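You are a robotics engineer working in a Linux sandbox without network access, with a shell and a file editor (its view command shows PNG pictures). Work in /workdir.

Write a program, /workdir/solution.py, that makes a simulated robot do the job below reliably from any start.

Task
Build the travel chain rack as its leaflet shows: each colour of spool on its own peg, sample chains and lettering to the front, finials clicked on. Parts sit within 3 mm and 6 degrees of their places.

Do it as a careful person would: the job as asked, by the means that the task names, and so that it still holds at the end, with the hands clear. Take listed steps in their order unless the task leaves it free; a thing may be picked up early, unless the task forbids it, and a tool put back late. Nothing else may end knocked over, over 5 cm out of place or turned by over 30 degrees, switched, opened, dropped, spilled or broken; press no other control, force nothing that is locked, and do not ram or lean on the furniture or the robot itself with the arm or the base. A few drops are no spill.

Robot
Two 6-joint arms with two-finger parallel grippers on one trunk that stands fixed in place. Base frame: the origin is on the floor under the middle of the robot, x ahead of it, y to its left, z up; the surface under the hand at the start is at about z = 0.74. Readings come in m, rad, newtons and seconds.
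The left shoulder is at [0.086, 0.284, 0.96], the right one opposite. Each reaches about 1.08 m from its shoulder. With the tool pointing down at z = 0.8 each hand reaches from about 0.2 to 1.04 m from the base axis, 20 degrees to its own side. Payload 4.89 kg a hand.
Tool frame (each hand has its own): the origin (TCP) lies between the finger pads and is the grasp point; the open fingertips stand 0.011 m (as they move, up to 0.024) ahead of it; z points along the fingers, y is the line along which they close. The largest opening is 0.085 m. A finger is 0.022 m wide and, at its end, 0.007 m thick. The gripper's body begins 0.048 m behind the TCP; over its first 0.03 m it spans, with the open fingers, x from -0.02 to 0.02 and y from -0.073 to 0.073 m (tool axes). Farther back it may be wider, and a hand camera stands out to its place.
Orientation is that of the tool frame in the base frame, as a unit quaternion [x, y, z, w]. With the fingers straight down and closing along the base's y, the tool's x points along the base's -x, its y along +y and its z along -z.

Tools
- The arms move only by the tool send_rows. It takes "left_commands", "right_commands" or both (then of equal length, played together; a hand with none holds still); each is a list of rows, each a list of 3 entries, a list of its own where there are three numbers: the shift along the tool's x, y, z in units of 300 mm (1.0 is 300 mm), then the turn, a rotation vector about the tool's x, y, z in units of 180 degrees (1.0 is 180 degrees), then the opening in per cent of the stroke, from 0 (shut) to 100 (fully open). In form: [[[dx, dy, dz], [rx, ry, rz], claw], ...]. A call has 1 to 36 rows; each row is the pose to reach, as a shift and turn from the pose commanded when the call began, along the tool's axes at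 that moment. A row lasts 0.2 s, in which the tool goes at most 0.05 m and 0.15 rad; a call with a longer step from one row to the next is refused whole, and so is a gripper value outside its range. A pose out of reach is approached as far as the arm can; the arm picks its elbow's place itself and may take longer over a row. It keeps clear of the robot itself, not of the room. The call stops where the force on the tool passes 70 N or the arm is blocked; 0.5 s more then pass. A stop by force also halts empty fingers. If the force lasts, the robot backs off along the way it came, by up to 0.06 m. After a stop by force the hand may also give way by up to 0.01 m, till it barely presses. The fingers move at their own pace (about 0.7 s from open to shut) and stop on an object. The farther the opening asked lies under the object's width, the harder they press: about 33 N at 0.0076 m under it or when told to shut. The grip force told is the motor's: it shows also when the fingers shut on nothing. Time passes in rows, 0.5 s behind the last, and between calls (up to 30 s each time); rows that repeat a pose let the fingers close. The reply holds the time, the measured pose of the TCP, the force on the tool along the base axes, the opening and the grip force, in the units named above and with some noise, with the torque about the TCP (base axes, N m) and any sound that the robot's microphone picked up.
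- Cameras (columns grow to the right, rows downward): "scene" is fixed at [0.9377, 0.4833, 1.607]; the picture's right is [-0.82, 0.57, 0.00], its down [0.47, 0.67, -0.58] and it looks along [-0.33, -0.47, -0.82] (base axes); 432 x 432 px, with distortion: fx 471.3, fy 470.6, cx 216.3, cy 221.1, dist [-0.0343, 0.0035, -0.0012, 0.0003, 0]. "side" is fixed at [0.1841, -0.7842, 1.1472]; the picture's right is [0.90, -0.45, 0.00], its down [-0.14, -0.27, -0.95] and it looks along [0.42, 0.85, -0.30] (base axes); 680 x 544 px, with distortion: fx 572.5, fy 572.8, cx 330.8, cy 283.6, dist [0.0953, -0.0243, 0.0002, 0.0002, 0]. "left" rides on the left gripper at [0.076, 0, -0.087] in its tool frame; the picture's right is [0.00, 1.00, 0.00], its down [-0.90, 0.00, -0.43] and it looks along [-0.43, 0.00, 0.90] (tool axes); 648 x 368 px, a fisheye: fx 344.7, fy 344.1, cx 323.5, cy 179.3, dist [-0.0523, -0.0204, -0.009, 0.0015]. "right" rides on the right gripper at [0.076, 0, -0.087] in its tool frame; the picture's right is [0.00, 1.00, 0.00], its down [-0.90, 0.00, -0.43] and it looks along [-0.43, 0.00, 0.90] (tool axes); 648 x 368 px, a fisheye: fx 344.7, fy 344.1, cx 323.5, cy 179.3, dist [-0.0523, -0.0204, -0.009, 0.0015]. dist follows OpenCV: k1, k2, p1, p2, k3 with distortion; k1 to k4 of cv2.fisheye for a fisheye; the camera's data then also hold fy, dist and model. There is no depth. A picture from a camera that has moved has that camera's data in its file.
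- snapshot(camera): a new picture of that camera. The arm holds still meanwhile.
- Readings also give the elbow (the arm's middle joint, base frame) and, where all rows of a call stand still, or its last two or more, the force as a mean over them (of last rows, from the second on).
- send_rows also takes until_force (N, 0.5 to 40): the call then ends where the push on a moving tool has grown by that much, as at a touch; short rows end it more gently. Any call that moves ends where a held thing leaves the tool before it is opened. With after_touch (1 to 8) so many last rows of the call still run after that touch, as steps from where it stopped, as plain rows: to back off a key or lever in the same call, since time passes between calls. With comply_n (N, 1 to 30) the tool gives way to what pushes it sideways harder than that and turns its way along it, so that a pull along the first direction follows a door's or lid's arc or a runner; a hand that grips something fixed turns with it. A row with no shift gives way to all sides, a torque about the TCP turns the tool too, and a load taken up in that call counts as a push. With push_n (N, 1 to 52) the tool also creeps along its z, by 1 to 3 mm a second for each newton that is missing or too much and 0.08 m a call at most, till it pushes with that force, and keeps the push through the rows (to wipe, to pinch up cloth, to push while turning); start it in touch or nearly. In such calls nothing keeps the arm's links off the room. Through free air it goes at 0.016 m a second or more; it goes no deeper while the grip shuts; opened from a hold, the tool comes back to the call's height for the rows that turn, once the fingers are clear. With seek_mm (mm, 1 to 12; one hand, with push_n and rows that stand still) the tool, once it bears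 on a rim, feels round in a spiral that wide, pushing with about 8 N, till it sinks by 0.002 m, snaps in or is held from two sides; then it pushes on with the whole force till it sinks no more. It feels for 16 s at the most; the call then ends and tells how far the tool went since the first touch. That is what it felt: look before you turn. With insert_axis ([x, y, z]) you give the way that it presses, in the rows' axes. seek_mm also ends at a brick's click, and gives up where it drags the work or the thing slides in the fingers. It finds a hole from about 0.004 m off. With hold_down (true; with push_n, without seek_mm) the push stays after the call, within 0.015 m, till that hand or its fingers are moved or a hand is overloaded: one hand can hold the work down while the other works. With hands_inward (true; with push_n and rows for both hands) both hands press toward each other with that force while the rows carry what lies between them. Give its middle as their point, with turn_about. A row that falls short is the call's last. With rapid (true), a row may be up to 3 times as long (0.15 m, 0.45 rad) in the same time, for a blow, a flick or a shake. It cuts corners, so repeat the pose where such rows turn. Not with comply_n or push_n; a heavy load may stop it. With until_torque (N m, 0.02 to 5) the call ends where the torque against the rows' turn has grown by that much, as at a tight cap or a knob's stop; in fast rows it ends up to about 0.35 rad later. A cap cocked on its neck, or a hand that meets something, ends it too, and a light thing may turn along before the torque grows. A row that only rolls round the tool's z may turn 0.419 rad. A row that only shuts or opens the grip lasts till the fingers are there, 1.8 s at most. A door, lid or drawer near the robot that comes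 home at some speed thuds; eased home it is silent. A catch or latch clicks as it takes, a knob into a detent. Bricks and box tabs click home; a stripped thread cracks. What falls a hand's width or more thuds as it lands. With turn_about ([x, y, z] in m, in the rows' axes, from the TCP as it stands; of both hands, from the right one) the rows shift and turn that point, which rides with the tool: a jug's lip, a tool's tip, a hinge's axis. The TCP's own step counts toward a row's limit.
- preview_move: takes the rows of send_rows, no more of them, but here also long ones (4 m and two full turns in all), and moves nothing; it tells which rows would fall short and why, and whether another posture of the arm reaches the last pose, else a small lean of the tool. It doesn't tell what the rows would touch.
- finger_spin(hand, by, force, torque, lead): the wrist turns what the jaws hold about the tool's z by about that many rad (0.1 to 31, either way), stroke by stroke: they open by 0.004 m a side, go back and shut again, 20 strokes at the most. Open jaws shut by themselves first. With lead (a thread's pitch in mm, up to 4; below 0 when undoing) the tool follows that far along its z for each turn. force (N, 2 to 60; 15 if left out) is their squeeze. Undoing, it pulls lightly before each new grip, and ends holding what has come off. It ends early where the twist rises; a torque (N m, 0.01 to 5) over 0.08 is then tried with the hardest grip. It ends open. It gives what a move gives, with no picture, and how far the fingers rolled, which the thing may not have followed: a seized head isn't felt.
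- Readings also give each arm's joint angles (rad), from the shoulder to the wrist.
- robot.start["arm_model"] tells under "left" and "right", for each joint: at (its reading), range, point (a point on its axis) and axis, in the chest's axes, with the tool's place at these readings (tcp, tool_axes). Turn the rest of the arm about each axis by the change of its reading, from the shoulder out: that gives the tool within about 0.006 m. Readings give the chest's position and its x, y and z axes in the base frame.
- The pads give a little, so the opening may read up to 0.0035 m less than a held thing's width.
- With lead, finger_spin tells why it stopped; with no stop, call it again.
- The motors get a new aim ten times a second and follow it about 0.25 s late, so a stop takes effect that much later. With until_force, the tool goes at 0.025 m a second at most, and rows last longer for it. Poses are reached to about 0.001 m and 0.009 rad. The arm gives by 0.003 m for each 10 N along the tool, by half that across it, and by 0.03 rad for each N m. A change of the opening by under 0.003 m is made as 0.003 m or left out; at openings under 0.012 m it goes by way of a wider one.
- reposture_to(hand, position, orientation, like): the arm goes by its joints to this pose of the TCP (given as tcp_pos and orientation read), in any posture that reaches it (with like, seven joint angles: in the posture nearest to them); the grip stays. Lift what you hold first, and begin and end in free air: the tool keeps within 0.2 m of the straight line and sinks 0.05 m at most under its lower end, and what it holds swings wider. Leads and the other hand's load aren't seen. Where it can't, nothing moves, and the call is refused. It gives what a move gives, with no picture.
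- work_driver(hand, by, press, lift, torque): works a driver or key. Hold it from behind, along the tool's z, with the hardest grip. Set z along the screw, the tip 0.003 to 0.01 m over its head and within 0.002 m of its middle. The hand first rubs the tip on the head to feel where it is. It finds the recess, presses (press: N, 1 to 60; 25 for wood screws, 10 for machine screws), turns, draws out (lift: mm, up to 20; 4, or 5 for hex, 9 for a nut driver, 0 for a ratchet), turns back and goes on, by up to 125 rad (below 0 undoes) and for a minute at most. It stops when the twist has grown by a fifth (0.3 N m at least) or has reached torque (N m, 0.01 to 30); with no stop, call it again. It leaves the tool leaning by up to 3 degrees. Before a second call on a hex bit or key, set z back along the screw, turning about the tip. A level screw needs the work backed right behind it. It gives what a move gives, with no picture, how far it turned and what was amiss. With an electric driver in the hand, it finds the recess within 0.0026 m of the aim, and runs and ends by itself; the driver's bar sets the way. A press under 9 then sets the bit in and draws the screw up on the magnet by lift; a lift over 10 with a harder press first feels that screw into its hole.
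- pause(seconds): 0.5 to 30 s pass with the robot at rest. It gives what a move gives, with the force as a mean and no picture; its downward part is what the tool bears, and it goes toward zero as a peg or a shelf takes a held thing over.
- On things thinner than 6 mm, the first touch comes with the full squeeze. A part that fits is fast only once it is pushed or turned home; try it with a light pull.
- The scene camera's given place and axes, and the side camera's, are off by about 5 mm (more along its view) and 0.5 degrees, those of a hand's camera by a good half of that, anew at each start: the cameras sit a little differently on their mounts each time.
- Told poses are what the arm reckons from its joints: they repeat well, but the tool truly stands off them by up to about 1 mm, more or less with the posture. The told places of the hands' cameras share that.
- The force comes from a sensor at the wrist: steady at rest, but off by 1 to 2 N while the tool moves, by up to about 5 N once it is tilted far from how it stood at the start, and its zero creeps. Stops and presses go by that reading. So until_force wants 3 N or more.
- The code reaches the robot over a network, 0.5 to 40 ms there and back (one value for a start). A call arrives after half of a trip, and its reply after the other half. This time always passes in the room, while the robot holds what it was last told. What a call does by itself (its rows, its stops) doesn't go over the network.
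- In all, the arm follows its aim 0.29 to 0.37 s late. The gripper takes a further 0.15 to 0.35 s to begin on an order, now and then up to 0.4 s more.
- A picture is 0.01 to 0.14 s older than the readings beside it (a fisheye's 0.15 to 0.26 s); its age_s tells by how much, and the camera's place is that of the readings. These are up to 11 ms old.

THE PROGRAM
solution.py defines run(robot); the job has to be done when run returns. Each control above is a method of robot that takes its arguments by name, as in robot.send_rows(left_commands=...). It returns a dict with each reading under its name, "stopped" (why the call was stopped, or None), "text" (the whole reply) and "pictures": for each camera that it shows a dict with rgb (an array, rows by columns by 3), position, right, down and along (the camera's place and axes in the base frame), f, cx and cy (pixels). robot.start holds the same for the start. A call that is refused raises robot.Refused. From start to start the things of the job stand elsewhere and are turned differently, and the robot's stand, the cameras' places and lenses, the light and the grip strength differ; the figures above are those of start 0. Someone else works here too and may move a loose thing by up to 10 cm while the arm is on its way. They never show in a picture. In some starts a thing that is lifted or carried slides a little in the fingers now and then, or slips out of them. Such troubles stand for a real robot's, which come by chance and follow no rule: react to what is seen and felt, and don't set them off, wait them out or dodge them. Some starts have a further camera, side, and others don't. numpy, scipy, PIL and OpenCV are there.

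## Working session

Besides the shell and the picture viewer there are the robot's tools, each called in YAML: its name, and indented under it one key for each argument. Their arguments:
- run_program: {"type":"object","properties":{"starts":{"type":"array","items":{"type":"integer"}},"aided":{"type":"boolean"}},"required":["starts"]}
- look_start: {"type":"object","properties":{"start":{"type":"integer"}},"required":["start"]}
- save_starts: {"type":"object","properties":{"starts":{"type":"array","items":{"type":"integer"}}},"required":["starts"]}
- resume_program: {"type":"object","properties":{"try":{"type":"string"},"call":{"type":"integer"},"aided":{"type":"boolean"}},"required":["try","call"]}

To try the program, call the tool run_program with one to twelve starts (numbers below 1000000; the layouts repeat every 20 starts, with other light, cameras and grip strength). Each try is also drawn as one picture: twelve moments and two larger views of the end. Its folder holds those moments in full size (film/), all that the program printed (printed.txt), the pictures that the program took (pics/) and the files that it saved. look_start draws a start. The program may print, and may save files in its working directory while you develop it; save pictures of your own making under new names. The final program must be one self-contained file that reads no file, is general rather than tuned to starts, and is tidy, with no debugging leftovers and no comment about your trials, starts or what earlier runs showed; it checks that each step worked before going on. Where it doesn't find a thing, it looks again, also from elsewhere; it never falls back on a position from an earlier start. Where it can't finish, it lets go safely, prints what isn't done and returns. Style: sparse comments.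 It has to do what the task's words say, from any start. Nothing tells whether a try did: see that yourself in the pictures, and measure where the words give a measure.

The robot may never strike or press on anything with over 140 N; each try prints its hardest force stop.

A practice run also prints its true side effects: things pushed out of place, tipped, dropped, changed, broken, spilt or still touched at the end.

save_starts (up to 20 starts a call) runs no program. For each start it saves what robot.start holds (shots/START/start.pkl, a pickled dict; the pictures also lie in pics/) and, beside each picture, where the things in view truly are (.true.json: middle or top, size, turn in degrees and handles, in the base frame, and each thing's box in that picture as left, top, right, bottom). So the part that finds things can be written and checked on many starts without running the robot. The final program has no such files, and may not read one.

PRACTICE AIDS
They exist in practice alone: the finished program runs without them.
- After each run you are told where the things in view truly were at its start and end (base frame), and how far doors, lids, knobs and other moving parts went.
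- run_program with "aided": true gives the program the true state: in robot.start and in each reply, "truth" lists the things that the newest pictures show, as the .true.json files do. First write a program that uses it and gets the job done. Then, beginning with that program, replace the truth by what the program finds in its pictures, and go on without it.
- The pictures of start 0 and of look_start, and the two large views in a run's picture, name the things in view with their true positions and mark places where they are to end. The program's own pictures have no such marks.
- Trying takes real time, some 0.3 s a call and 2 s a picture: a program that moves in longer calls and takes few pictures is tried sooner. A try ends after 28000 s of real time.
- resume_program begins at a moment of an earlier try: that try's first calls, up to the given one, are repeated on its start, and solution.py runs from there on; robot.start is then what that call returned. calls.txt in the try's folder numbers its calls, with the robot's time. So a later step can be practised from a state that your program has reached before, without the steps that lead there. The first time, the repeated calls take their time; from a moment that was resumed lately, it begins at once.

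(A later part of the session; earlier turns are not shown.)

View /workdir/v/a.png

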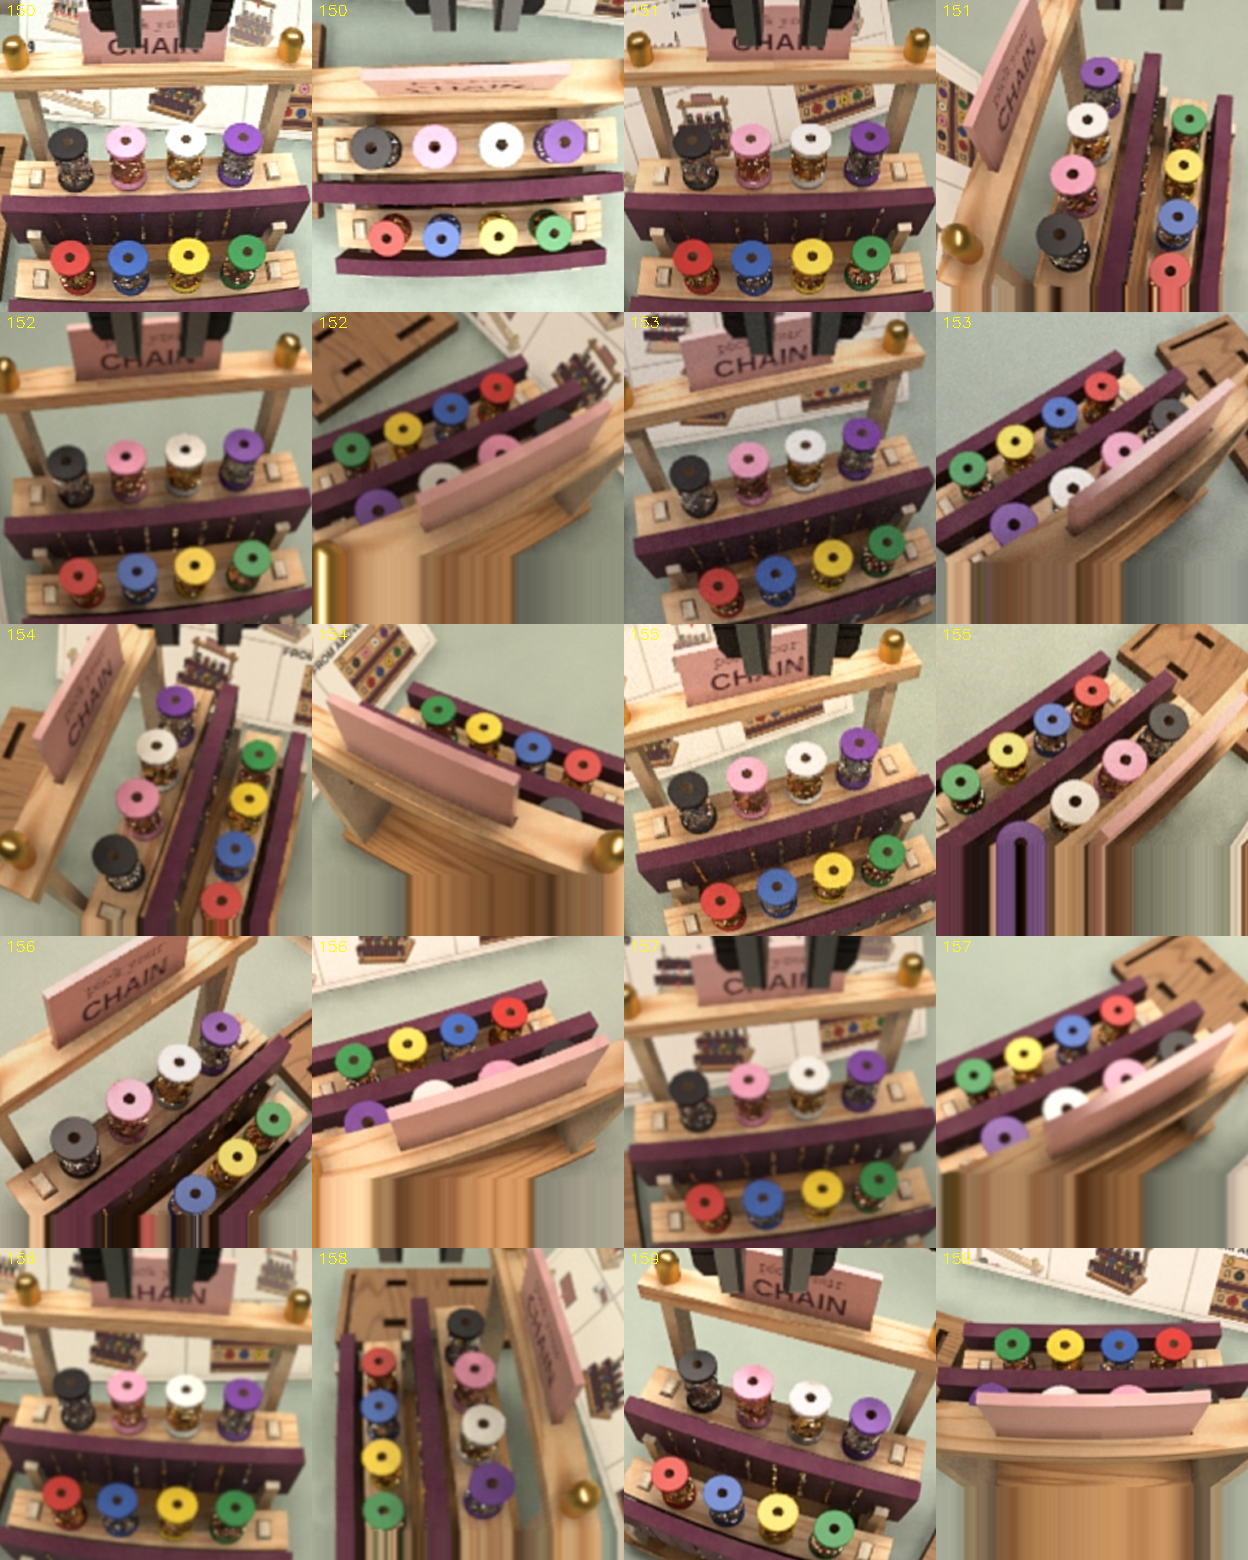

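```bash
cd /workdir; cat src/g_job.py
```

```text
# ---------------------------------------------------------------- the job

# entry is how far above its seat a part first meets what it sits on
Step = namedtuple('Step', 'kind colour seat support entry')
STEPS = [
    *(Step('cheek', None, (x, 0, 8), 'base', 13) for x in (90, -90)),
    *(Step('shelf', None, seat, 'cheek', 13) for seat in ((0, -31, 61), (0, 35, 106))),
    *(Step('spool', c, (x, 35, 116), 'shelf', 26.3) for x, c in zip(PEGS, ('black', 'pink', 'white', 'purple'))),
    *(Step('spool', c, (x, -31, 71), 'shelf', 26.3) for x, c in zip(PEGS, ('red', 'blue', 'yellow', 'green'))),
    *(Step('bar', None, seat, 'cheek', 28) for seat in ((0, 4.2, 78), (0, -61.2, 33))),
    Step('rail', None, (0, 66, 191), 'cheek', 22.6),
    *(Step('finial', None, (x, 66, 205), 'cheek', 8.6) for x in (-90, 90)),
    Step('sign', None, (0, 66, 196), 'rail', 9),
]
# x, y, z, yaw and lean of the tool
LOOKOUTS = {
    'left': [(740, 520, 1070, -90, -15), (680, 380, 1070, -90, 0), (690, 300, 1070, 0, -5), (600, 230, 1060, 50, -5),
             (480, 280, 1050, 0, -15), (540, 480, 1070, -40, -15)],
    'right': [(700, -200, 1060, 90, 0), (650, -60, 1060, 0, -10), (480, -30, 1050, 0, -15), (430, -270, 1050, 0, -15),
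              (600, -330, 1050, 0, -15), (790, -330, 1070, 0, 0), (760, -220, 1070, -90, -10)],
}


class Job:
    def __init__(self, robot):
        self.arms = [Arm(robot, side) for side in ('left', 'right')]
        self.parts, self.clutter, self.failed_grasps = [], None, []
        self.load = self.in_hand = self.held_width = None
        self.variety, self.tries, self.unclicked = itertools.cycle((0, 35, -35)), 0, 0

    @property
    def arm(self):
        return self.arms[0]

    @property
    def known(self):
        return [part for part in self.parts if not part.lost]

    @property
    def rack(self):
        return [part for part in self.parts if part.seat is not None]

    def of_kind(self, kind):
        return [part for part in self.parts if part.kind == kind]

    def fitting(self, step):
        return [part for part in self.of_kind(step.kind) if part.colour == step.colour]

    def steps_left(self):
        return [step for step in STEPS if not any(part.seat == step.seat for part in self.parts)]

    def planner(self, *left_out):
        return Planner(self.arms, without(self.known, self.load, *left_out), self.clutter, self.failed_grasps, self.tries)

    # ---- moving

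    def body(self):
        """Points on the hand and on what it holds."""
        points = hand_points(round(max(self.arm.width, self.arm.opening)))
        return np.r_[points, apply(self.in_hand, self.load.solid.skin)] if self.load else points

    def above(self, tool, least):
        tool = backed(tool, least)
        return shift(z=self.planner().lift_needed(tool, self.body(), 15)) @ tool

    def go(self, *stops, **options):
        """Moves the arm and tells whether it arrived; raises if the load slips out."""
        start = self.arm.pose
        arrived = self.arm.go(*stops, **options)
        if self.load and self.arm.width < min(self.held_width - 3, 0.75 * self.held_width):
            part, self.load = self.load, None
            back = (start - self.arm.pose)[:3, 3]
            part.pose, part.lost = shift(*unit(back) * min(70, norm(back))) @ self.arm.pose @ self.in_hand, True
            raise Trouble(f'the {part.name} slipped out')
        return arrived

    def travel(self, goal):
        for _ in range(2):
            if self.go(*self.planner().route(goal, self.body()), rest=3):
                return
        raise Trouble(f"the arm was stopped: {self.arm.reply['stopped']}")

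    def fly(self, goal, rest=0):
        """Takes the empty hand to a high pose, over everything on the table."""
        self.arm.go(self.arm.drawn_in(shift(z=max(0, 1060 - self.arm.pose[2, 3])) @ self.arm.pose), goal, rest=rest)

    def park(self):
        self.fly(tool_down((330, 620 * self.arm.outward, 1100)))

    def use(self, arm):
        if arm is not self.arm:
            self.park()
            self.arms.reverse()

    # ---- looking

    def tour(self):
        views, turned = [], next(self.variety)
        for arm in list(self.arms):
            self.use(arm)
            self.fly(arm.drawn_in(shift(z=max(0, 1060 - arm.pose[2, 3])) @ arm.pose))
            arm.opening = arm.STROKE
            for x, y, z, yaw, lean in LOOKOUTS[arm.side]:
                self.fly(arm.drawn_in(tool_down((x, y, z), yaw + turned, lean)), rest=3)
                views.append(arm.look())
        return views

    def survey(self):
        views = []
        for _ in range(3):
            views += self.tour()
            self.parts = take_stock(self.arms, views)
            log_stock(self.parts)  #D
            if all(sum(part.merit > sure for part in self.of_kind(kind)) == count for kind, count, sure in STOCK):
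                break
        for kind, count, _ in STOCK:
            if len(self.of_kind(kind)) < count:
                raise Trouble(f'a {kind} is not to be seen')
        self.clutter = Clutter(views, self.parts)
        self.of_kind('base')[0].seat = (0, 0, 0)

    def look_around(self, spot):
        self.use(min(self.arms, key=lambda arm: max(norm((spot - arm.root)[:2]), 800)))
        arm, views, turned = self.arm, [], next(self.variety)
        for yaw, lean in ((-80, 15), (0, -15), (0, 20), (80, 15)):
            tool = tool_down(spot, bearing(spot - arm.root) + yaw + turned, lean) @ shift(-25, 0, -220)
            self.travel(self.above(arm.drawn_in(tool), 0))
            views.append(arm.look())
        return views

    def confirm(self, parts, views, slack):
        """Fits the parts as one, and tells whether they are still about where they were."""
        poses = [part.pose for part in parts]
        share = settle(parts, views, slack, self.known)
        log('confirm', parts[0].name, len(parts), share, untwist(inv(poses[0]) @ parts[0].pose) * DEG)  #D
        log_parts(self.known)  #D
        # the rack's parts have play, so that together they fit less well than one alone
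        there = share >= (0.35 if len(parts) > 1 and apart(poses[0], parts[0].pose)[0] < 2.5 else 0.5)
        if not there:
            for part, pose in zip(parts, poses):
                part.pose = pose
        return there

    def refind(self, part, views, chart, sure):
        """Moves a lost part to where it most likely lies; it stays lost unless that is sure."""
        group = [part] + [other for other in self.parts if other.carrier is part]
        riders = [(rider.kind, inv(part.pose) @ rider.pose) for rider in group[1:]]
        others = without(self.known, *group)
        found = find(part, 1, views, others, chart, rests(part.kind), riders)
        for new, *_ in found:
            new.merit *= self.clutter.discount(new)
        log('refind', part.name, [(s, fmt(p.middle), round(tilt(p.pose))) for s, _, p in DBG[-1][:3]])  #D
        LOG['views'][-1].setdefault('hunts', []).append((part.kind, part.colour, (part.pose, part.origin), len(views), [(p.kind, p.pose, p.colour, p.seat) for p in others]))  #D
        if part.kind in SITES and not (found and found[0][0].merit > 0.85):
            found += [[new] for new in Hunt(part, views, others, self.clutter).find()]
            log('hunted', [(round(float(g[0].merit), 2), fmt(g[0].middle), round(tilt(g[0].pose))) for g in found[:4]])  #D
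        best, before = max(found, key=lambda new: new[0].merit, default=None), part.pose
        if best and best[0].merit > 0.4:
            for member, new in zip(group, best):
                member.pose = new.pose
            part.lost, part.front_known = best[0].merit < sure, bool(riders) or best[0].front_known
            face(part, views, self.known)
            if part.kind == 'sign' and part.pose[:, 0] @ before[:, 0] < 0:
                # a sign falls without spinning round, which tells its head from its foot
                part.pose = part.pose @ shift(z=50) @ turn('y', 180)

    def relocate(self, part):
        """Looks for a part that is not where it was, and for others that may have gone with it."""
        last = part.pose
        for wide, sure in ((False, 0.7), (False, 0.55), (True, 0.8), (False, 0.55)):
            spot = part.middle * (1, 1, 0) + UP * (part.middle[2] if part.seat else TABLE + 20)
            views = self.tour() if wide else self.look_around(spot)
            if part.seat and self.confirm(self.rack if part.kind == 'base' else [part], views, 2):
                part.lost = False
                return
            if part.kind != 'base':
                part.seat = part.carrier = None
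            for other in without(self.known, *self.rack):
                if norm(other.middle - spot) < 220 and other.kind not in ('easel', 'leaflet'):
                    if sum(t.count > 25 for t in traces([other], views, 1, without(self.known, other))) > 1:
                        other.lost = not self.confirm([other], views, 3)
            for other in self.parts:
                if other.lost:
                    self.refind(other, views, Chart() if wide else Chart(spot[:2] - 300, spot[:2] + 300), sure)
            log_parts(self.known)  #D
            if not part.lost:
                return
        part.pose = last
        raise Trouble(f'the {part.name} is not to be seen')

    def check_load(self, views):
        """Finds how the part sits in the fingers."""
        def fitted(sag, slack, bonus):
            pose = shift(z=-sag) @ tool @ self.in_hand
            move, share = fit([part.at(pose)], views, pads, slack)
            return share + bonus, move @ pose

        part, tool = self.load, views[0].tool
        pads = tool @ shift(z=tip_reach(views[0].width) - 8)
        # a cheek is seen edge-on, which tells little of a slide
        doubt, swing = (0.2, 2) if part.kind == 'cheek' and len(views) == 1 else (0.08, 6)
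        fits = [fitted(0, (2, 0.3, 0.3, 0.3, 0, 0.5), doubt), fitted(0, (8, 0.3, 8, 0.3, swing, 0.5), 0)]
        if fits[0][0] < 0.6 + doubt or part.kind == 'cheek':
            fits += [fitted(sag, (3, 0.3, 4, 0.3, swing / 2, 0.5), -0.02) for sag in (10, 16, 22, 28)]
        log('in hand', *[x for s, p in [(fits[0][0] - doubt, fits[0][1]), max(fits[1:], key=lambda f: f[0])] for x in (s, untwist(inv(pads) @ p @ inv(tool @ self.in_hand) @ pads) * DEG)], views[0].width)  #D
        part.pose = max(fits, key=lambda found: found[0])[1]
        self.in_hand = inv(tool) @ part.pose

    # ---- taking and placing

    def close_on(self, part, hold):
        """Brings the fingers round the part, which has just been seen, and shuts them."""
        arm, tool, start = hold.arm, part.pose @ hold.grasp.tool, hold.arm.pose
        if arm.opening != hold.opening:
            arm.grip(hold.opening)
        way = unit((start - tool)[:3, 3])
        way = unit(way - (way @ tool[:3, 1]) * tool[:3, 1]) * (norm((start - tool)[:3, 3]) - 5)
        self.failed_grasps.append(tool)
        if not arm.go(shift(*way) @ tool, tool, until_force=6) and apart(arm.pose, tool)[0] > 2.5:
            arm.go(start)
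            raise Trouble(f'the fingers met something above the {part.name}')
        arm.grip(0)
        if abs(arm.width - hold.grasp.width) > 3.5:
            arm.grip(hold.opening)
            arm.go(start)
            raise Trouble(f'the fingers missed the {part.name}')
        self.failed_grasps.pop()
        off = untwist(inv(arm.pose) @ tool) * (1, 0, 1, 0, 1, 0)
        self.load, self.in_hand, self.held_width = part, twist(off) @ inv(hold.grasp.tool), arm.width
        part.seat = part.carrier = None

    def take(self, part, hold):
        self.use(hold.arm)
        part.pose = hold.pose
        self.arm.opening = max(hold.opening, 45)
        self.travel(self.above(part.pose @ hold.grasp.tool, 45))
        if not self.confirm([part], [self.arm.look()], 5):
            part.lost = True
            raise Trouble(f'the {part.name} has been moved')
        part.origin, part.lost = part.pose, True
        self.close_on(part, hold)
        part.lost = False
        self.go(shift(z=22) @ self.arm.pose, step=12)

    def hand_over(self, hold):
        giver, part, width = self.arm, self.load, self.held_width
        self.travel(hold.pose @ inv(self.in_hand))
        hold.arm.opening = max(hold.opening, 45)
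        hold.arm.go(hold.pose @ hold.grasp.tool @ shift(z=-70), rest=3)
        try:
            self.check_load([giver.look(), hold.arm.look()])
            log_parts(self.known)  #D
            self.close_on(part, hold)
        except Trouble:
            hold.arm.go(tool_down((330, 620 * hold.arm.outward, 1100)))
            raise
        giver.grip(width + 14)
        giver.go(giver.pose @ shift(z=-80), step=20)
        self.use(hold.arm)

    def let_go(self, pose):
        self.load.pose = self.load.origin = pose
        self.arm.grip(self.held_width + EASE)
        self.load = None
        self.go(shift(z=30) @ self.arm.pose, step=15)

    def set_down(self, pose):
        self.travel(self.above(pose @ inv(self.in_hand), 35))
        self.check_load([self.arm.look()])
        tool = pose @ inv(self.in_hand)
        self.go(shift(z=10) @ tool, until_force=5)
        self.go(shift(z=-4) @ tool, step=2, until_force=4)
        self.load.lost = (self.arm.pose - tool)[2, 3] > 3
        self.let_go(pose)

    def draw_aside(self, part, holds):
        self.use(holds[0].arm)
        (start, end), self.arm.opening = [hold.pose @ hold.grasp.tool for hold in holds], 0
        self.travel(self.above(start, 25))
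        part.lost = True
        self.go(shift(z=8) @ start, until_force=5)
        if not self.go(shift(z=-6) @ start, step=1.5, until_force=4) and apart(self.arm.pose, start)[0] < 8:
            self.go(end @ inv(start) @ self.arm.pose, step=3, push_n=3)
            part.pose = holds[1].pose
        self.go(shift(z=25) @ self.arm.pose, step=15)

    def supports(self, step):
        parts = [part for part in self.rack if part.kind == step.support]
        ranges = [norm(np.subtract(part.seat, step.seat)) for part in parts]
        return [part for part, far in zip(parts, ranges) if far < min(ranges) + 1]

    def seat_of(self, step):
        supports = sorted(self.supports(step), key=lambda part: part.seat)
        offsets = [np.subtract(step.seat, part.seat) for part in supports]
        if len(supports) == 1:
            return supports[0].pose @ shift(*offsets[0])
        left, right = (apply(part.pose, offset * (0, 1, 1)) for part, offset in zip(supports, offsets))
        return shift(*(left + right) / 2) @ turn('z', bearing(right - left))

    def aim(self, step, twin):
        """Looks at the load and the rack; gives the tool's pose with the load on its seat."""
        views = [self.arm.look()]
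        self.check_load(views)
        if not self.confirm(self.rack, views, 5):
            self.rack[0].lost = True
            raise Trouble('the rack has been moved')
        for support in self.supports(step):
            self.confirm([support], views, 1)
        return self.seat_of(step) @ twin @ inv(self.in_hand)

    def feel_in(self, step, tool, drop):
        """Lowers the load onto its seat; where it lands on a rim, tries again a little aside."""
        def home(short):
            # after a slide in the fingers, it is the drop from the rim that tells the seat
            below_rim = any(-5 < stop - short - step.entry < 2.5 for stop in stops.values())
            return short < max(drop + 1.5, min(step.entry - 5, 7)) or below_rim

        across = turn('z', bearing(tool[:, 1]) - 90)
        nudges, centre, stops = grid(np.arange(-7, 8), np.arange(-2, 3), [0]) * 1.2, np.zeros(3), {}
        for _ in range(26):
            k = min(stops, key=stops.get, default=None)
            clear = step.entry + 4 + np.clip(stops.get(k, 0), 0, 25)
            if k is None or not home(stops[k]):
                k = min(set(range(len(nudges))) - set(stops), key=lambda n: norm((nudges[n] - centre) * (1, 2.8, 0)))
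            aimed = shift(*apply(across, nudges[k])) @ tool
            if stops:
                self.go(shift(z=max(clear - (self.arm.pose - tool)[2, 3], 5)) @ self.arm.pose, step=10)
            clear = (self.arm.pose - tool)[2, 3]
            self.go(shift(z=clear) @ aimed, shift(z=drop or -2.5) @ aimed, step=1.5, until_force=6)
            short = (self.arm.pose - tool)[2, 3]
            log('inserted', nudges[k], short, inv(across)[:3, :3] @ (self.arm.pose - aimed)[:3, 3], inv(across)[:3, :3] @ self.arm.force)  #D
            if home(short):
                return
            if short < min([step.entry, *stops.values()]) - 0.7:
                centre = nudges[k]
            stops[k] = short
        self.go(shift(z=step.entry + 5) @ self.arm.pose, step=10)
        raise Trouble(f'the {self.load.name} does not go onto its seat')

    def click_on(self, finial):
        hold = self.planner(finial).pressing(finial)
        self.use(hold.arm)
        tool, self.arm.opening = hold.pose @ hold.grasp.tool, 0
        self.travel(self.above(tool, 25))
        for push in (22, 30, 40):
            self.go(shift(z=5) @ tool, until_force=5)
            self.go(shift(z=-0.65 * push) @ tool, step=0.9, until_force=push)
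            log('pressed', push, (self.arm.pose - tool)[:3, 3], self.arm.force, self.arm.sounds)  #D
            self.go(shift(z=15) @ self.arm.pose, step=5)
            if any(word in sound for arm in self.arms for sound in arm.sounds for word in ('snap', 'click')):
                return True
        return False

    def insert(self, step, hold):
        part, twin = self.load, inv(self.seat_of(step)) @ hold.pose
        self.travel(self.above(hold.pose @ inv(self.in_hand), step.entry + 35))
        for arm in self.arms:
            arm.sounds.clear()
        tool = self.aim(step, twin)
        self.go(shift(z=(self.arm.pose - tool)[2, 3] - 5) @ tool, shift(z=step.entry + 5) @ tool, rest=3, until_force=5)
        tool = self.aim(step, twin)
        self.feel_in(step, tool, hold.drop)
        self.let_go(self.seat_of(step))
        part.seat, part.carrier = step.seat, self.rack[0]
        self.travel(self.above(tool, 70))
        if not self.confirm([part], [self.arm.look()], 1.5):
            part.lost = True
            self.relocate(part)
        if not part.seat:
            raise Trouble(f'the {part.name} is not on its seat')
        if part.kind == 'finial' and not self.click_on(part):
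            self.unclicked += 1

    # ---- choosing

    def ways(self, steps):
        """Lists of (holds, part, step) that bring one of the steps nearer, the straightest first."""
        def goals(step):
            return [self.seat_of(step) @ twin for twin in twins(step.kind)]

        def to_seats(method, parts):
            return [(method(self.planner(part), part, goals(step)), part, step) for part in parts for step in steps]

        def to_table(method, parts):
            return [(method(self.planner(part), part, self.planner().clearings(part)), part, None) for part in parts]

        def drawn(parts):
            return [(self.planner(part).drawing(part), part, None) for part in parts]

        alike = self.fitting(steps[0])
        loose = [part for part in alike if part.seat is None]
        # what has fallen against the rack has to go before more is built over it
        loose = [part for part in loose if clearance(apply(part.pose, part.solid.skin), self.rack, 3) < 3] or loose
        yield drawn([part for part in loose if Planner.blocked(part, 150 * UP, self.rack)])
        yield to_seats(Planner.transfer, loose)
        for part in loose:
            for other in without(self.parts, part, *self.rack):
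                if other.kind in SITES and other.distance(apply(part.pose, part.solid.core)).min() < 60:
                    if self.planner(part, other).transfer(part, goals(steps[0])):
                        yield to_table(Planner.transfer, [other])
        if steps[0].kind == 'cheek' and all(tilt(part.pose) < 10 for part in loose):
            yield to_seats(Planner.transfer, [part for part in alike if part.seat])
        yield to_table(Planner.transfer, loose)
        yield to_seats(Planner.handover, loose)
        yield to_table(Planner.handover, loose)
        yield to_table(Planner.rescue, loose)
        yield drawn(loose)
        for part in loose:
            part.lost = True

    def choose(self, steps):
        def cost(holds, part, step):
            # of a pair, the harder one goes first, and leaves a way for the other
            rest = [plan_cost(way[0]) for way in ways if way[1] is not part and way[2] is not step]
            return 0.9 * plan_cost(holds) + min(rest, default=20)

        for ways in self.ways(steps):
            ways = [way for way in ways if way[0]]
            if ways:
                return min(ways, key=lambda way: cost(*way))
        raise Trouble(f'there is no way to take and place the {steps[0].kind}')

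    def advance(self):
        """Moves one part: onto its seat or, where that takes more than one go, to a better place."""
        steps = self.steps_left()
        steps = [step for step in steps if step.kind == steps[0].kind in ('cheek', 'finial')] or steps[:1]
        for part in self.rack[:1] + self.fitting(steps[0]):
            if part.lost:
                self.relocate(part)
            if not part.front_known:
                face(part, self.look_around(part.middle), self.known)
                part.front_known = True
        holds, part, step = self.choose(steps)
        log('== plan', part.name, 'to', step and step.seat, describe(holds))  #D
        if not holds[0].grasp.width:
            self.draw_aside(part, holds)
            return
        self.take(part, holds[0])
        if len(holds) > 2:
            self.hand_over(holds[1])
        if step:
            self.insert(step, holds[-1])
        else:
            self.set_down(holds[-1].pose)

    def unload(self):
        """Stands what the hand still holds on a free piece of the table."""
        part, grasp = self.load, Grasp(0, inv(self.in_hand), self.held_width)
        poses = [pose @ rest for pose in self.planner().clearings(part) for rest in rests(part.kind)]
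        self.set_down(min(poses, key=lambda pose: strain(self.arm, pose @ grasp.tool) + tilt(pose) / 90))
        part.lost = True

    def build(self):
        self.survey()
        tries = Counter()
        while self.steps_left():
            step = self.steps_left()[0]
            self.tries = tries[step] = tries[step] + 1
            if self.tries > 12:
                raise Trouble(f'the {step.kind} takes too many tries')
            try:
                if self.load:
                    self.unload()
                self.advance()
            except Trouble as trouble:
                print(f'{trouble}; trying again')
                log('TROUBLE', trouble)  #D

    def withdraw(self):
        if self.load:
            with suppress(Trouble):
                self.unload()
        self.park()


def run(robot):
    job = Job(robot)
    try:
        job.build()
        job.look_around(job.rack[0].middle + 110 * UP)  #D
        log_parts(job.known)  #D
    except (Trouble, robot.Refused) as trouble:
        print(f'stopping: {trouble}')
    job.withdraw()
    for step in job.steps_left():
        print('not done:', *filter(None, (step.colour, step.kind)))
    if job.unclicked:
        print(f'not done: {job.unclicked} of the finials gave no click')
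```

```bash
cd /workdir; grep -n 'v1[0-6] ' runs/027_start150/log.txt 2>/dev/null | head -5; ls runs/027_start150; cat dev/lg.sh; sh dev/lg.sh 027_start150 12 15 | head -70
```

```text
15:42s v10    move 26 r 9 [790.6 -329.9 1070.6] err [0.60 0.10 0.60] F [0.19 -0.27 0.70] w 85.10  
16:46s v11    move 28 r 16 [760.1 -220.2 1070.3] err [0.10 -0.20 0.30] F [-0.10 0.08 0.37] w 85.10  
17:46s v12 front base 7.40
18:46s v12 front sign 0.51
19:46s v12 front bar 0.75
calls.txt
film
film.png
log.pkl
log.txt
pics
printed.txt
solution.py
# lg.sh run from_view to_view [grep -v pattern]
awk -v a=$2 -v b=$3 '{n=substr($2,2)+0} n>=a&&n<=b' /workdir/runs/$1/log.txt | grep -vE "${4:-   move}" | sed -e 's/-\?0\.00/0/g' -e "s/{'until_force': \([0-9]*\)}/uf\1/" -e "s/{'stopped': 'stopped in //" -e 's/   move [0-9]*//' | cut -d' ' -f2- | cut -c1-${5:-170}
v12 front base 7.40
v12 front sign 0.51
v12 front bar 0.75
v12 front bar -0.56
v12 stock bas 0.91 sta 0.89 eas 0.87 bar 0.92 bar 0.89 she 0.90 she 0.89 rai 0.96 spo 1.00 spo 0.99 spo 0.99 spo 0.99 spo 0.98 spo 0.96 spo 0.94 spo 0.93 fin 1.00 fin 0.9
v12 == plan cheek to (90, 0, 8) cost 0.71 left [0 10.0 75.0] (c0.1 lean 10 open 32 drop 0 roll -8 str 514) (c0.0 lean 10 open 16 drop 0 roll -33 str 586)
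v13 confirm cheek 1 0.87 [-0.02 0.05 0 0 0 -0.02]
v14 in hand 0.52 [-2.4 -0.03 0 -0.03 0 0.01] 0.45 [-1.7 -0.09 -8.1 -0.03 -0.11 -0.05] 10.40
v14 confirm base 1 1.00 [-0.19 -0.14 0 0 0 -0.06]
v14 confirm base 1 1.00 [0 0 0 0 0 0]
v15 in hand 0.49 [-0.13 -0.03 0.03 -0.04 0 0.03] 0.60 [-2.7 0.03 -4.5 -0.01 -0.11 -0.05] 10.40
v15 confirm base 1 1.00 [0.01 0.39 0 0 0 -0.01]
v15 confirm base 1 1.00 [0.01 0.01 0 0 0 0]
v15 inserted [0 0 0] 30.30 [-0.36 0.04 30.3] [1.1 0.04 -0.70]
v15 inserted [-1.2 0 0] 30.60 [-0.32 0.41 30.6] [0.79 -0.12 0.10]
v15 inserted [1.2 0 0] 30.60 [0.01 -0.29 30.6] [0.61 0.01 0.50]
v15 inserted [-2.4 0 0] 30.30 [0.13 0.12 30.3] [1.2 -0.37 0.50]
v15 inserted [2.4 0 0] 30.30 [0.47 -0.03 30.3] [1.0 0.05 1.00]
v15 inserted [0 -1.2 0] 36.80 [0.22 0.35 36.8] [1.0 0.25 -1.2]
v15 inserted [0 1.2 0] 30.20 [-0.43 -0.95 30.2] [0.96 0.37 0.80]
v15 inserted [-1.2 -1.2 0] 30.20 [-0.48 0.52 30.2] [0.99 -0.14 -0.10]
v15 inserted [-1.2 1.2 0] 30.70 [0.23 -0.47 30.7] [1.2 -0.17 0.40]
v15 inserted [1.2 -1.2 0] 30.20 [-0.59 0.29 30.2] [0.93 0.17 -0.20]
v15 inserted [1.2 1.2 0] 30.30 [-0.23 -0.34 30.3] [0.62 -0.60 0]
v15 inserted [-3.6 0 0] 30.40 [0.16 0.39 30.4] [1.0 0.25 -0.30]
v15 inserted [3.6 0 0] 30.30 [0.20 0.14 30.3] [0.91 -0.03 0.20]
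v15 inserted [-2.4 -1.2 0] 36.70 [0.35 0.07 36.7] [1.3 0.42 -0.60]
v15 inserted [-2.4 1.2 0] 30.30 [-0.19 -0.53 30.3] [1.0 0.15 0.30]
v15 inserted [2.4 -1.2 0] 30.40 [-0.12 0.65 30.4] [0.81 -0.02 0.60]
v15 inserted [2.4 1.2 0] 30.20 [-0.03 -0.45 30.2] [0.71 0 0.30]
v15 inserted [-4.8 0 0] 30.30 [0.30 0.04 30.3] [0.93 0.17 0.50]
v15 inserted [4.8 0 0] 31.00 [0.64 0.31 31.0] [0.58 -0.19 0.30]
v15 inserted [-3.6 -1.2 0] 30.30 [-0.47 0.06 30.3] [0.54 0.22 0]
v15 inserted [-3.6 1.2 0] 30.50 [-0.07 -0.27 30.5] [0.68 -0.20 0.20]
v15 inserted [3.6 -1.2 0] 37.10 [0.65 0.26 37.1] [1.1 0.14 -1.5]
v15 inserted [3.6 1.2 0] 30.40 [-0.69 -0.93 30.4] [0.52 0.13 0.30]
v15 inserted [-4.8 -1.2 0] 29.90 [0.23 0.74 29.9] [0.78 0.49 0.40]
v15 inserted [-4.8 1.2 0] 30.70 [0.09 -0.53 30.7] [1.0 0.05 0.80]
v15 inserted [4.8 -1.2 0] 36.10 [0.38 0.43 36.1] [1.0 0.05 -1.4]
v15 TROUBLE the cheek does not go onto its seat
```

```bash
cd /workdir; sh dev/lg.sh 027_start150 13 14 'zzzz' | head -30; sh dev/lg.sh 027_start150 16 30 | head -70; cat dev/show2.py; cd dev; python show2.py 2 1.3 027_start150:13,14,15,16
```

```text
v13 confirm cheek 1 0.87 [-0.02 0.05 0 0 0 -0.02]
v13  l 1 [703.5 285.7 878.6] err [-0.45 -0.22 -0.38] F [0.93 -0.09 -0.08] w 32.50  
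v13  l 2 [703.9 285.6 833.6] err [-0.28 -0.48 -0.54] F [1.0 0.20 0.40] w 32.50 uf6 
v13  l 1 [703.9 285.6 833.6] err [-0.20 -0.34 -0.38] F [1.0 0.13 0.24] w 10.40  
v13  l 2 [704.1 285.7 856.1] err [0.20 0.10 0.50] F [0.70 0.40 -1.6] w 10.40  
v13  l 13 [656.5 17.9 883.8] err [-0.52 0.39 0.20] F [1.2 0.21 -1.3] w 10.40  
v14 in hand 0.52 [-2.4 -0.03 0 -0.03 0 0.01] 0.45 [-1.7 -0.09 -8.1 -0.03 -0.11 -0.05] 10.40
v14 confirm base 1 1.00 [-0.19 -0.14 0 0 0 -0.06]
v14 confirm base 1 1.00 [0 0 0 0 0 0]
v14  l 5 [654.3 17.6 865.5] err [-0.11 0.25 12.3] F [0.70 0.20 0.20] w 10.40 uf5 row 2 (left hand): touch'}
v16 in hand 0.40 [0.58 -0.06 -0.01 -0.03 0 0.05] 0.62 [-2.8 -0.03 -8.1 0.01 -0.21 0.05] 10.40
v20 confirm shelf 1 0.92 [-0.02 -0.01 0 0 0 -0.01]
v20 refind cheek [(0.88, '[463.2 -343.6 842.8]', 0), (0.33, '[555.9 -243.5 842.8]', 0), (0.19, '[545.5 -234.1 842.8]', 0)]
v20 == plan cheek to (90, 0, 8) cost 0.57 right [0 10.0 65.0] (c0.0 lean 10 open 32 drop 0 roll 39 str 282) (c0.0 lean 10 open 16 drop 0 roll 18 str 599)
v21 confirm cheek 1 0.88 [-0.16 0.04 0 0 0 0.06]
v22 in hand 0.87 [0.18 -0.03 -0.09 0 0 -0.06] 0.90 [0.27 -0.03 -0.54 0 -0.27 -0.05] 10.40
v22 confirm base 1 1.00 [-0.06 -0.67 0 0 0 0.06]
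v22 confirm base 1 1.00 [0 -0.01 0 0 0 0]
v23 in hand 0.91 [0.10 -0.01 -0.05 0 0 -0.02] 0.91 [0.10 -0.01 -0.47 0 -0.41 -0.02] 10.40
v23 confirm base 1 1.00 [-0.13 0.57 0 0 0 0.06]
v23 confirm base 1 1.00 [0 0 0 0 0 0]
v23 inserted [0 0 0] 0 [0.54 -0.15 0] [0.19 0.58 0.90]
v24 confirm cheek 1 0.90 [0.32 0.05 0 0 0 -0.01]
v24 == plan cheek to (-90, 0, 8) cost 0.55 left [0 10.0 65.0] (c0.0 lean 10 open 32 drop 0 roll -2 str 494) (c0.0 lean 10 open 16 drop 0 roll -18 str 471)
v25 confirm cheek 1 0.91 [0.06 -0.17 0 0 0 0.12]
v26 in hand 0.80 [-0.35 0 -0.08 -0.01 0 -0.02] 0.82 [-0.30 0 -0.94 0 -0.55 -0.02] 10.40
v26 confirm base 2 0.87 [-0.27 -0.11 0 0 0 0.12]
v26 confirm base 1 1.00 [0.63 -0.17 0 0 0 -0.05]
v27 in hand 0.82 [0 0.03 -0.07 -0.01 0 0.01] 0.84 [0.05 0.03 -0.87 0 -0.57 0.01] 10.40
v27 confirm base 2 0.97 [-0.02 0.43 0 0 0 -0.02]
v27 confirm base 1 1.00 [0.07 -0.01 0 0 0 -0.02]
v27 inserted [0 0 0] 0.21 [-0.34 0.04 0.21] [-0.44 0.47 4.1]
v28 confirm cheek 1 0.90 [-0.29 -0.67 0 0 0 -0.03]
v28 == plan shelf to (0, -31, 61) cost 0.81 left [20.0 0 12.8] (c0.0 lean 0 open 56 drop 0 roll -0 str 513) (c0.0 lean 0 open 40 drop 0 roll 65 str 517)
v29 confirm shelf 1 0.92 [-0.64 -0.27 0 0 0 -0.08]
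v30 in hand 0.92 [0.25 -0.02 -0.03 0 0 0] 0.91 [0.26 -0.02 -0.50 0 -0.29 -0.01] 33.90
v30 confirm base 3 0.88 [0.35 0.04 0 0 0 0.02]
v30 confirm cheek 1 0.93 [0.07 0.58 0 0 0 0.04]
v30 confirm cheek 1 0.15 [0 0.03 0 0 0 0.01]
from env import *
# cols scale run:idx,idx ...
ims=[];sc=float(sys.argv[2])
for a in sys.argv[3:]:
    d,ii=a.split(':');V=run_views(d)
    for i in map(int,ii.split(',')):
        v=V[i];im=draw(v,v.parts if sc>0 else [],abs(sc),v.parts);cv2.putText(im,f'{d[9:]} {i}',(5,15),0,.5,(0,255,255),1);ims.append(im)
cv2.imwrite('/workdir/v/a.png',mont(ims,int(sys.argv[1])))
```

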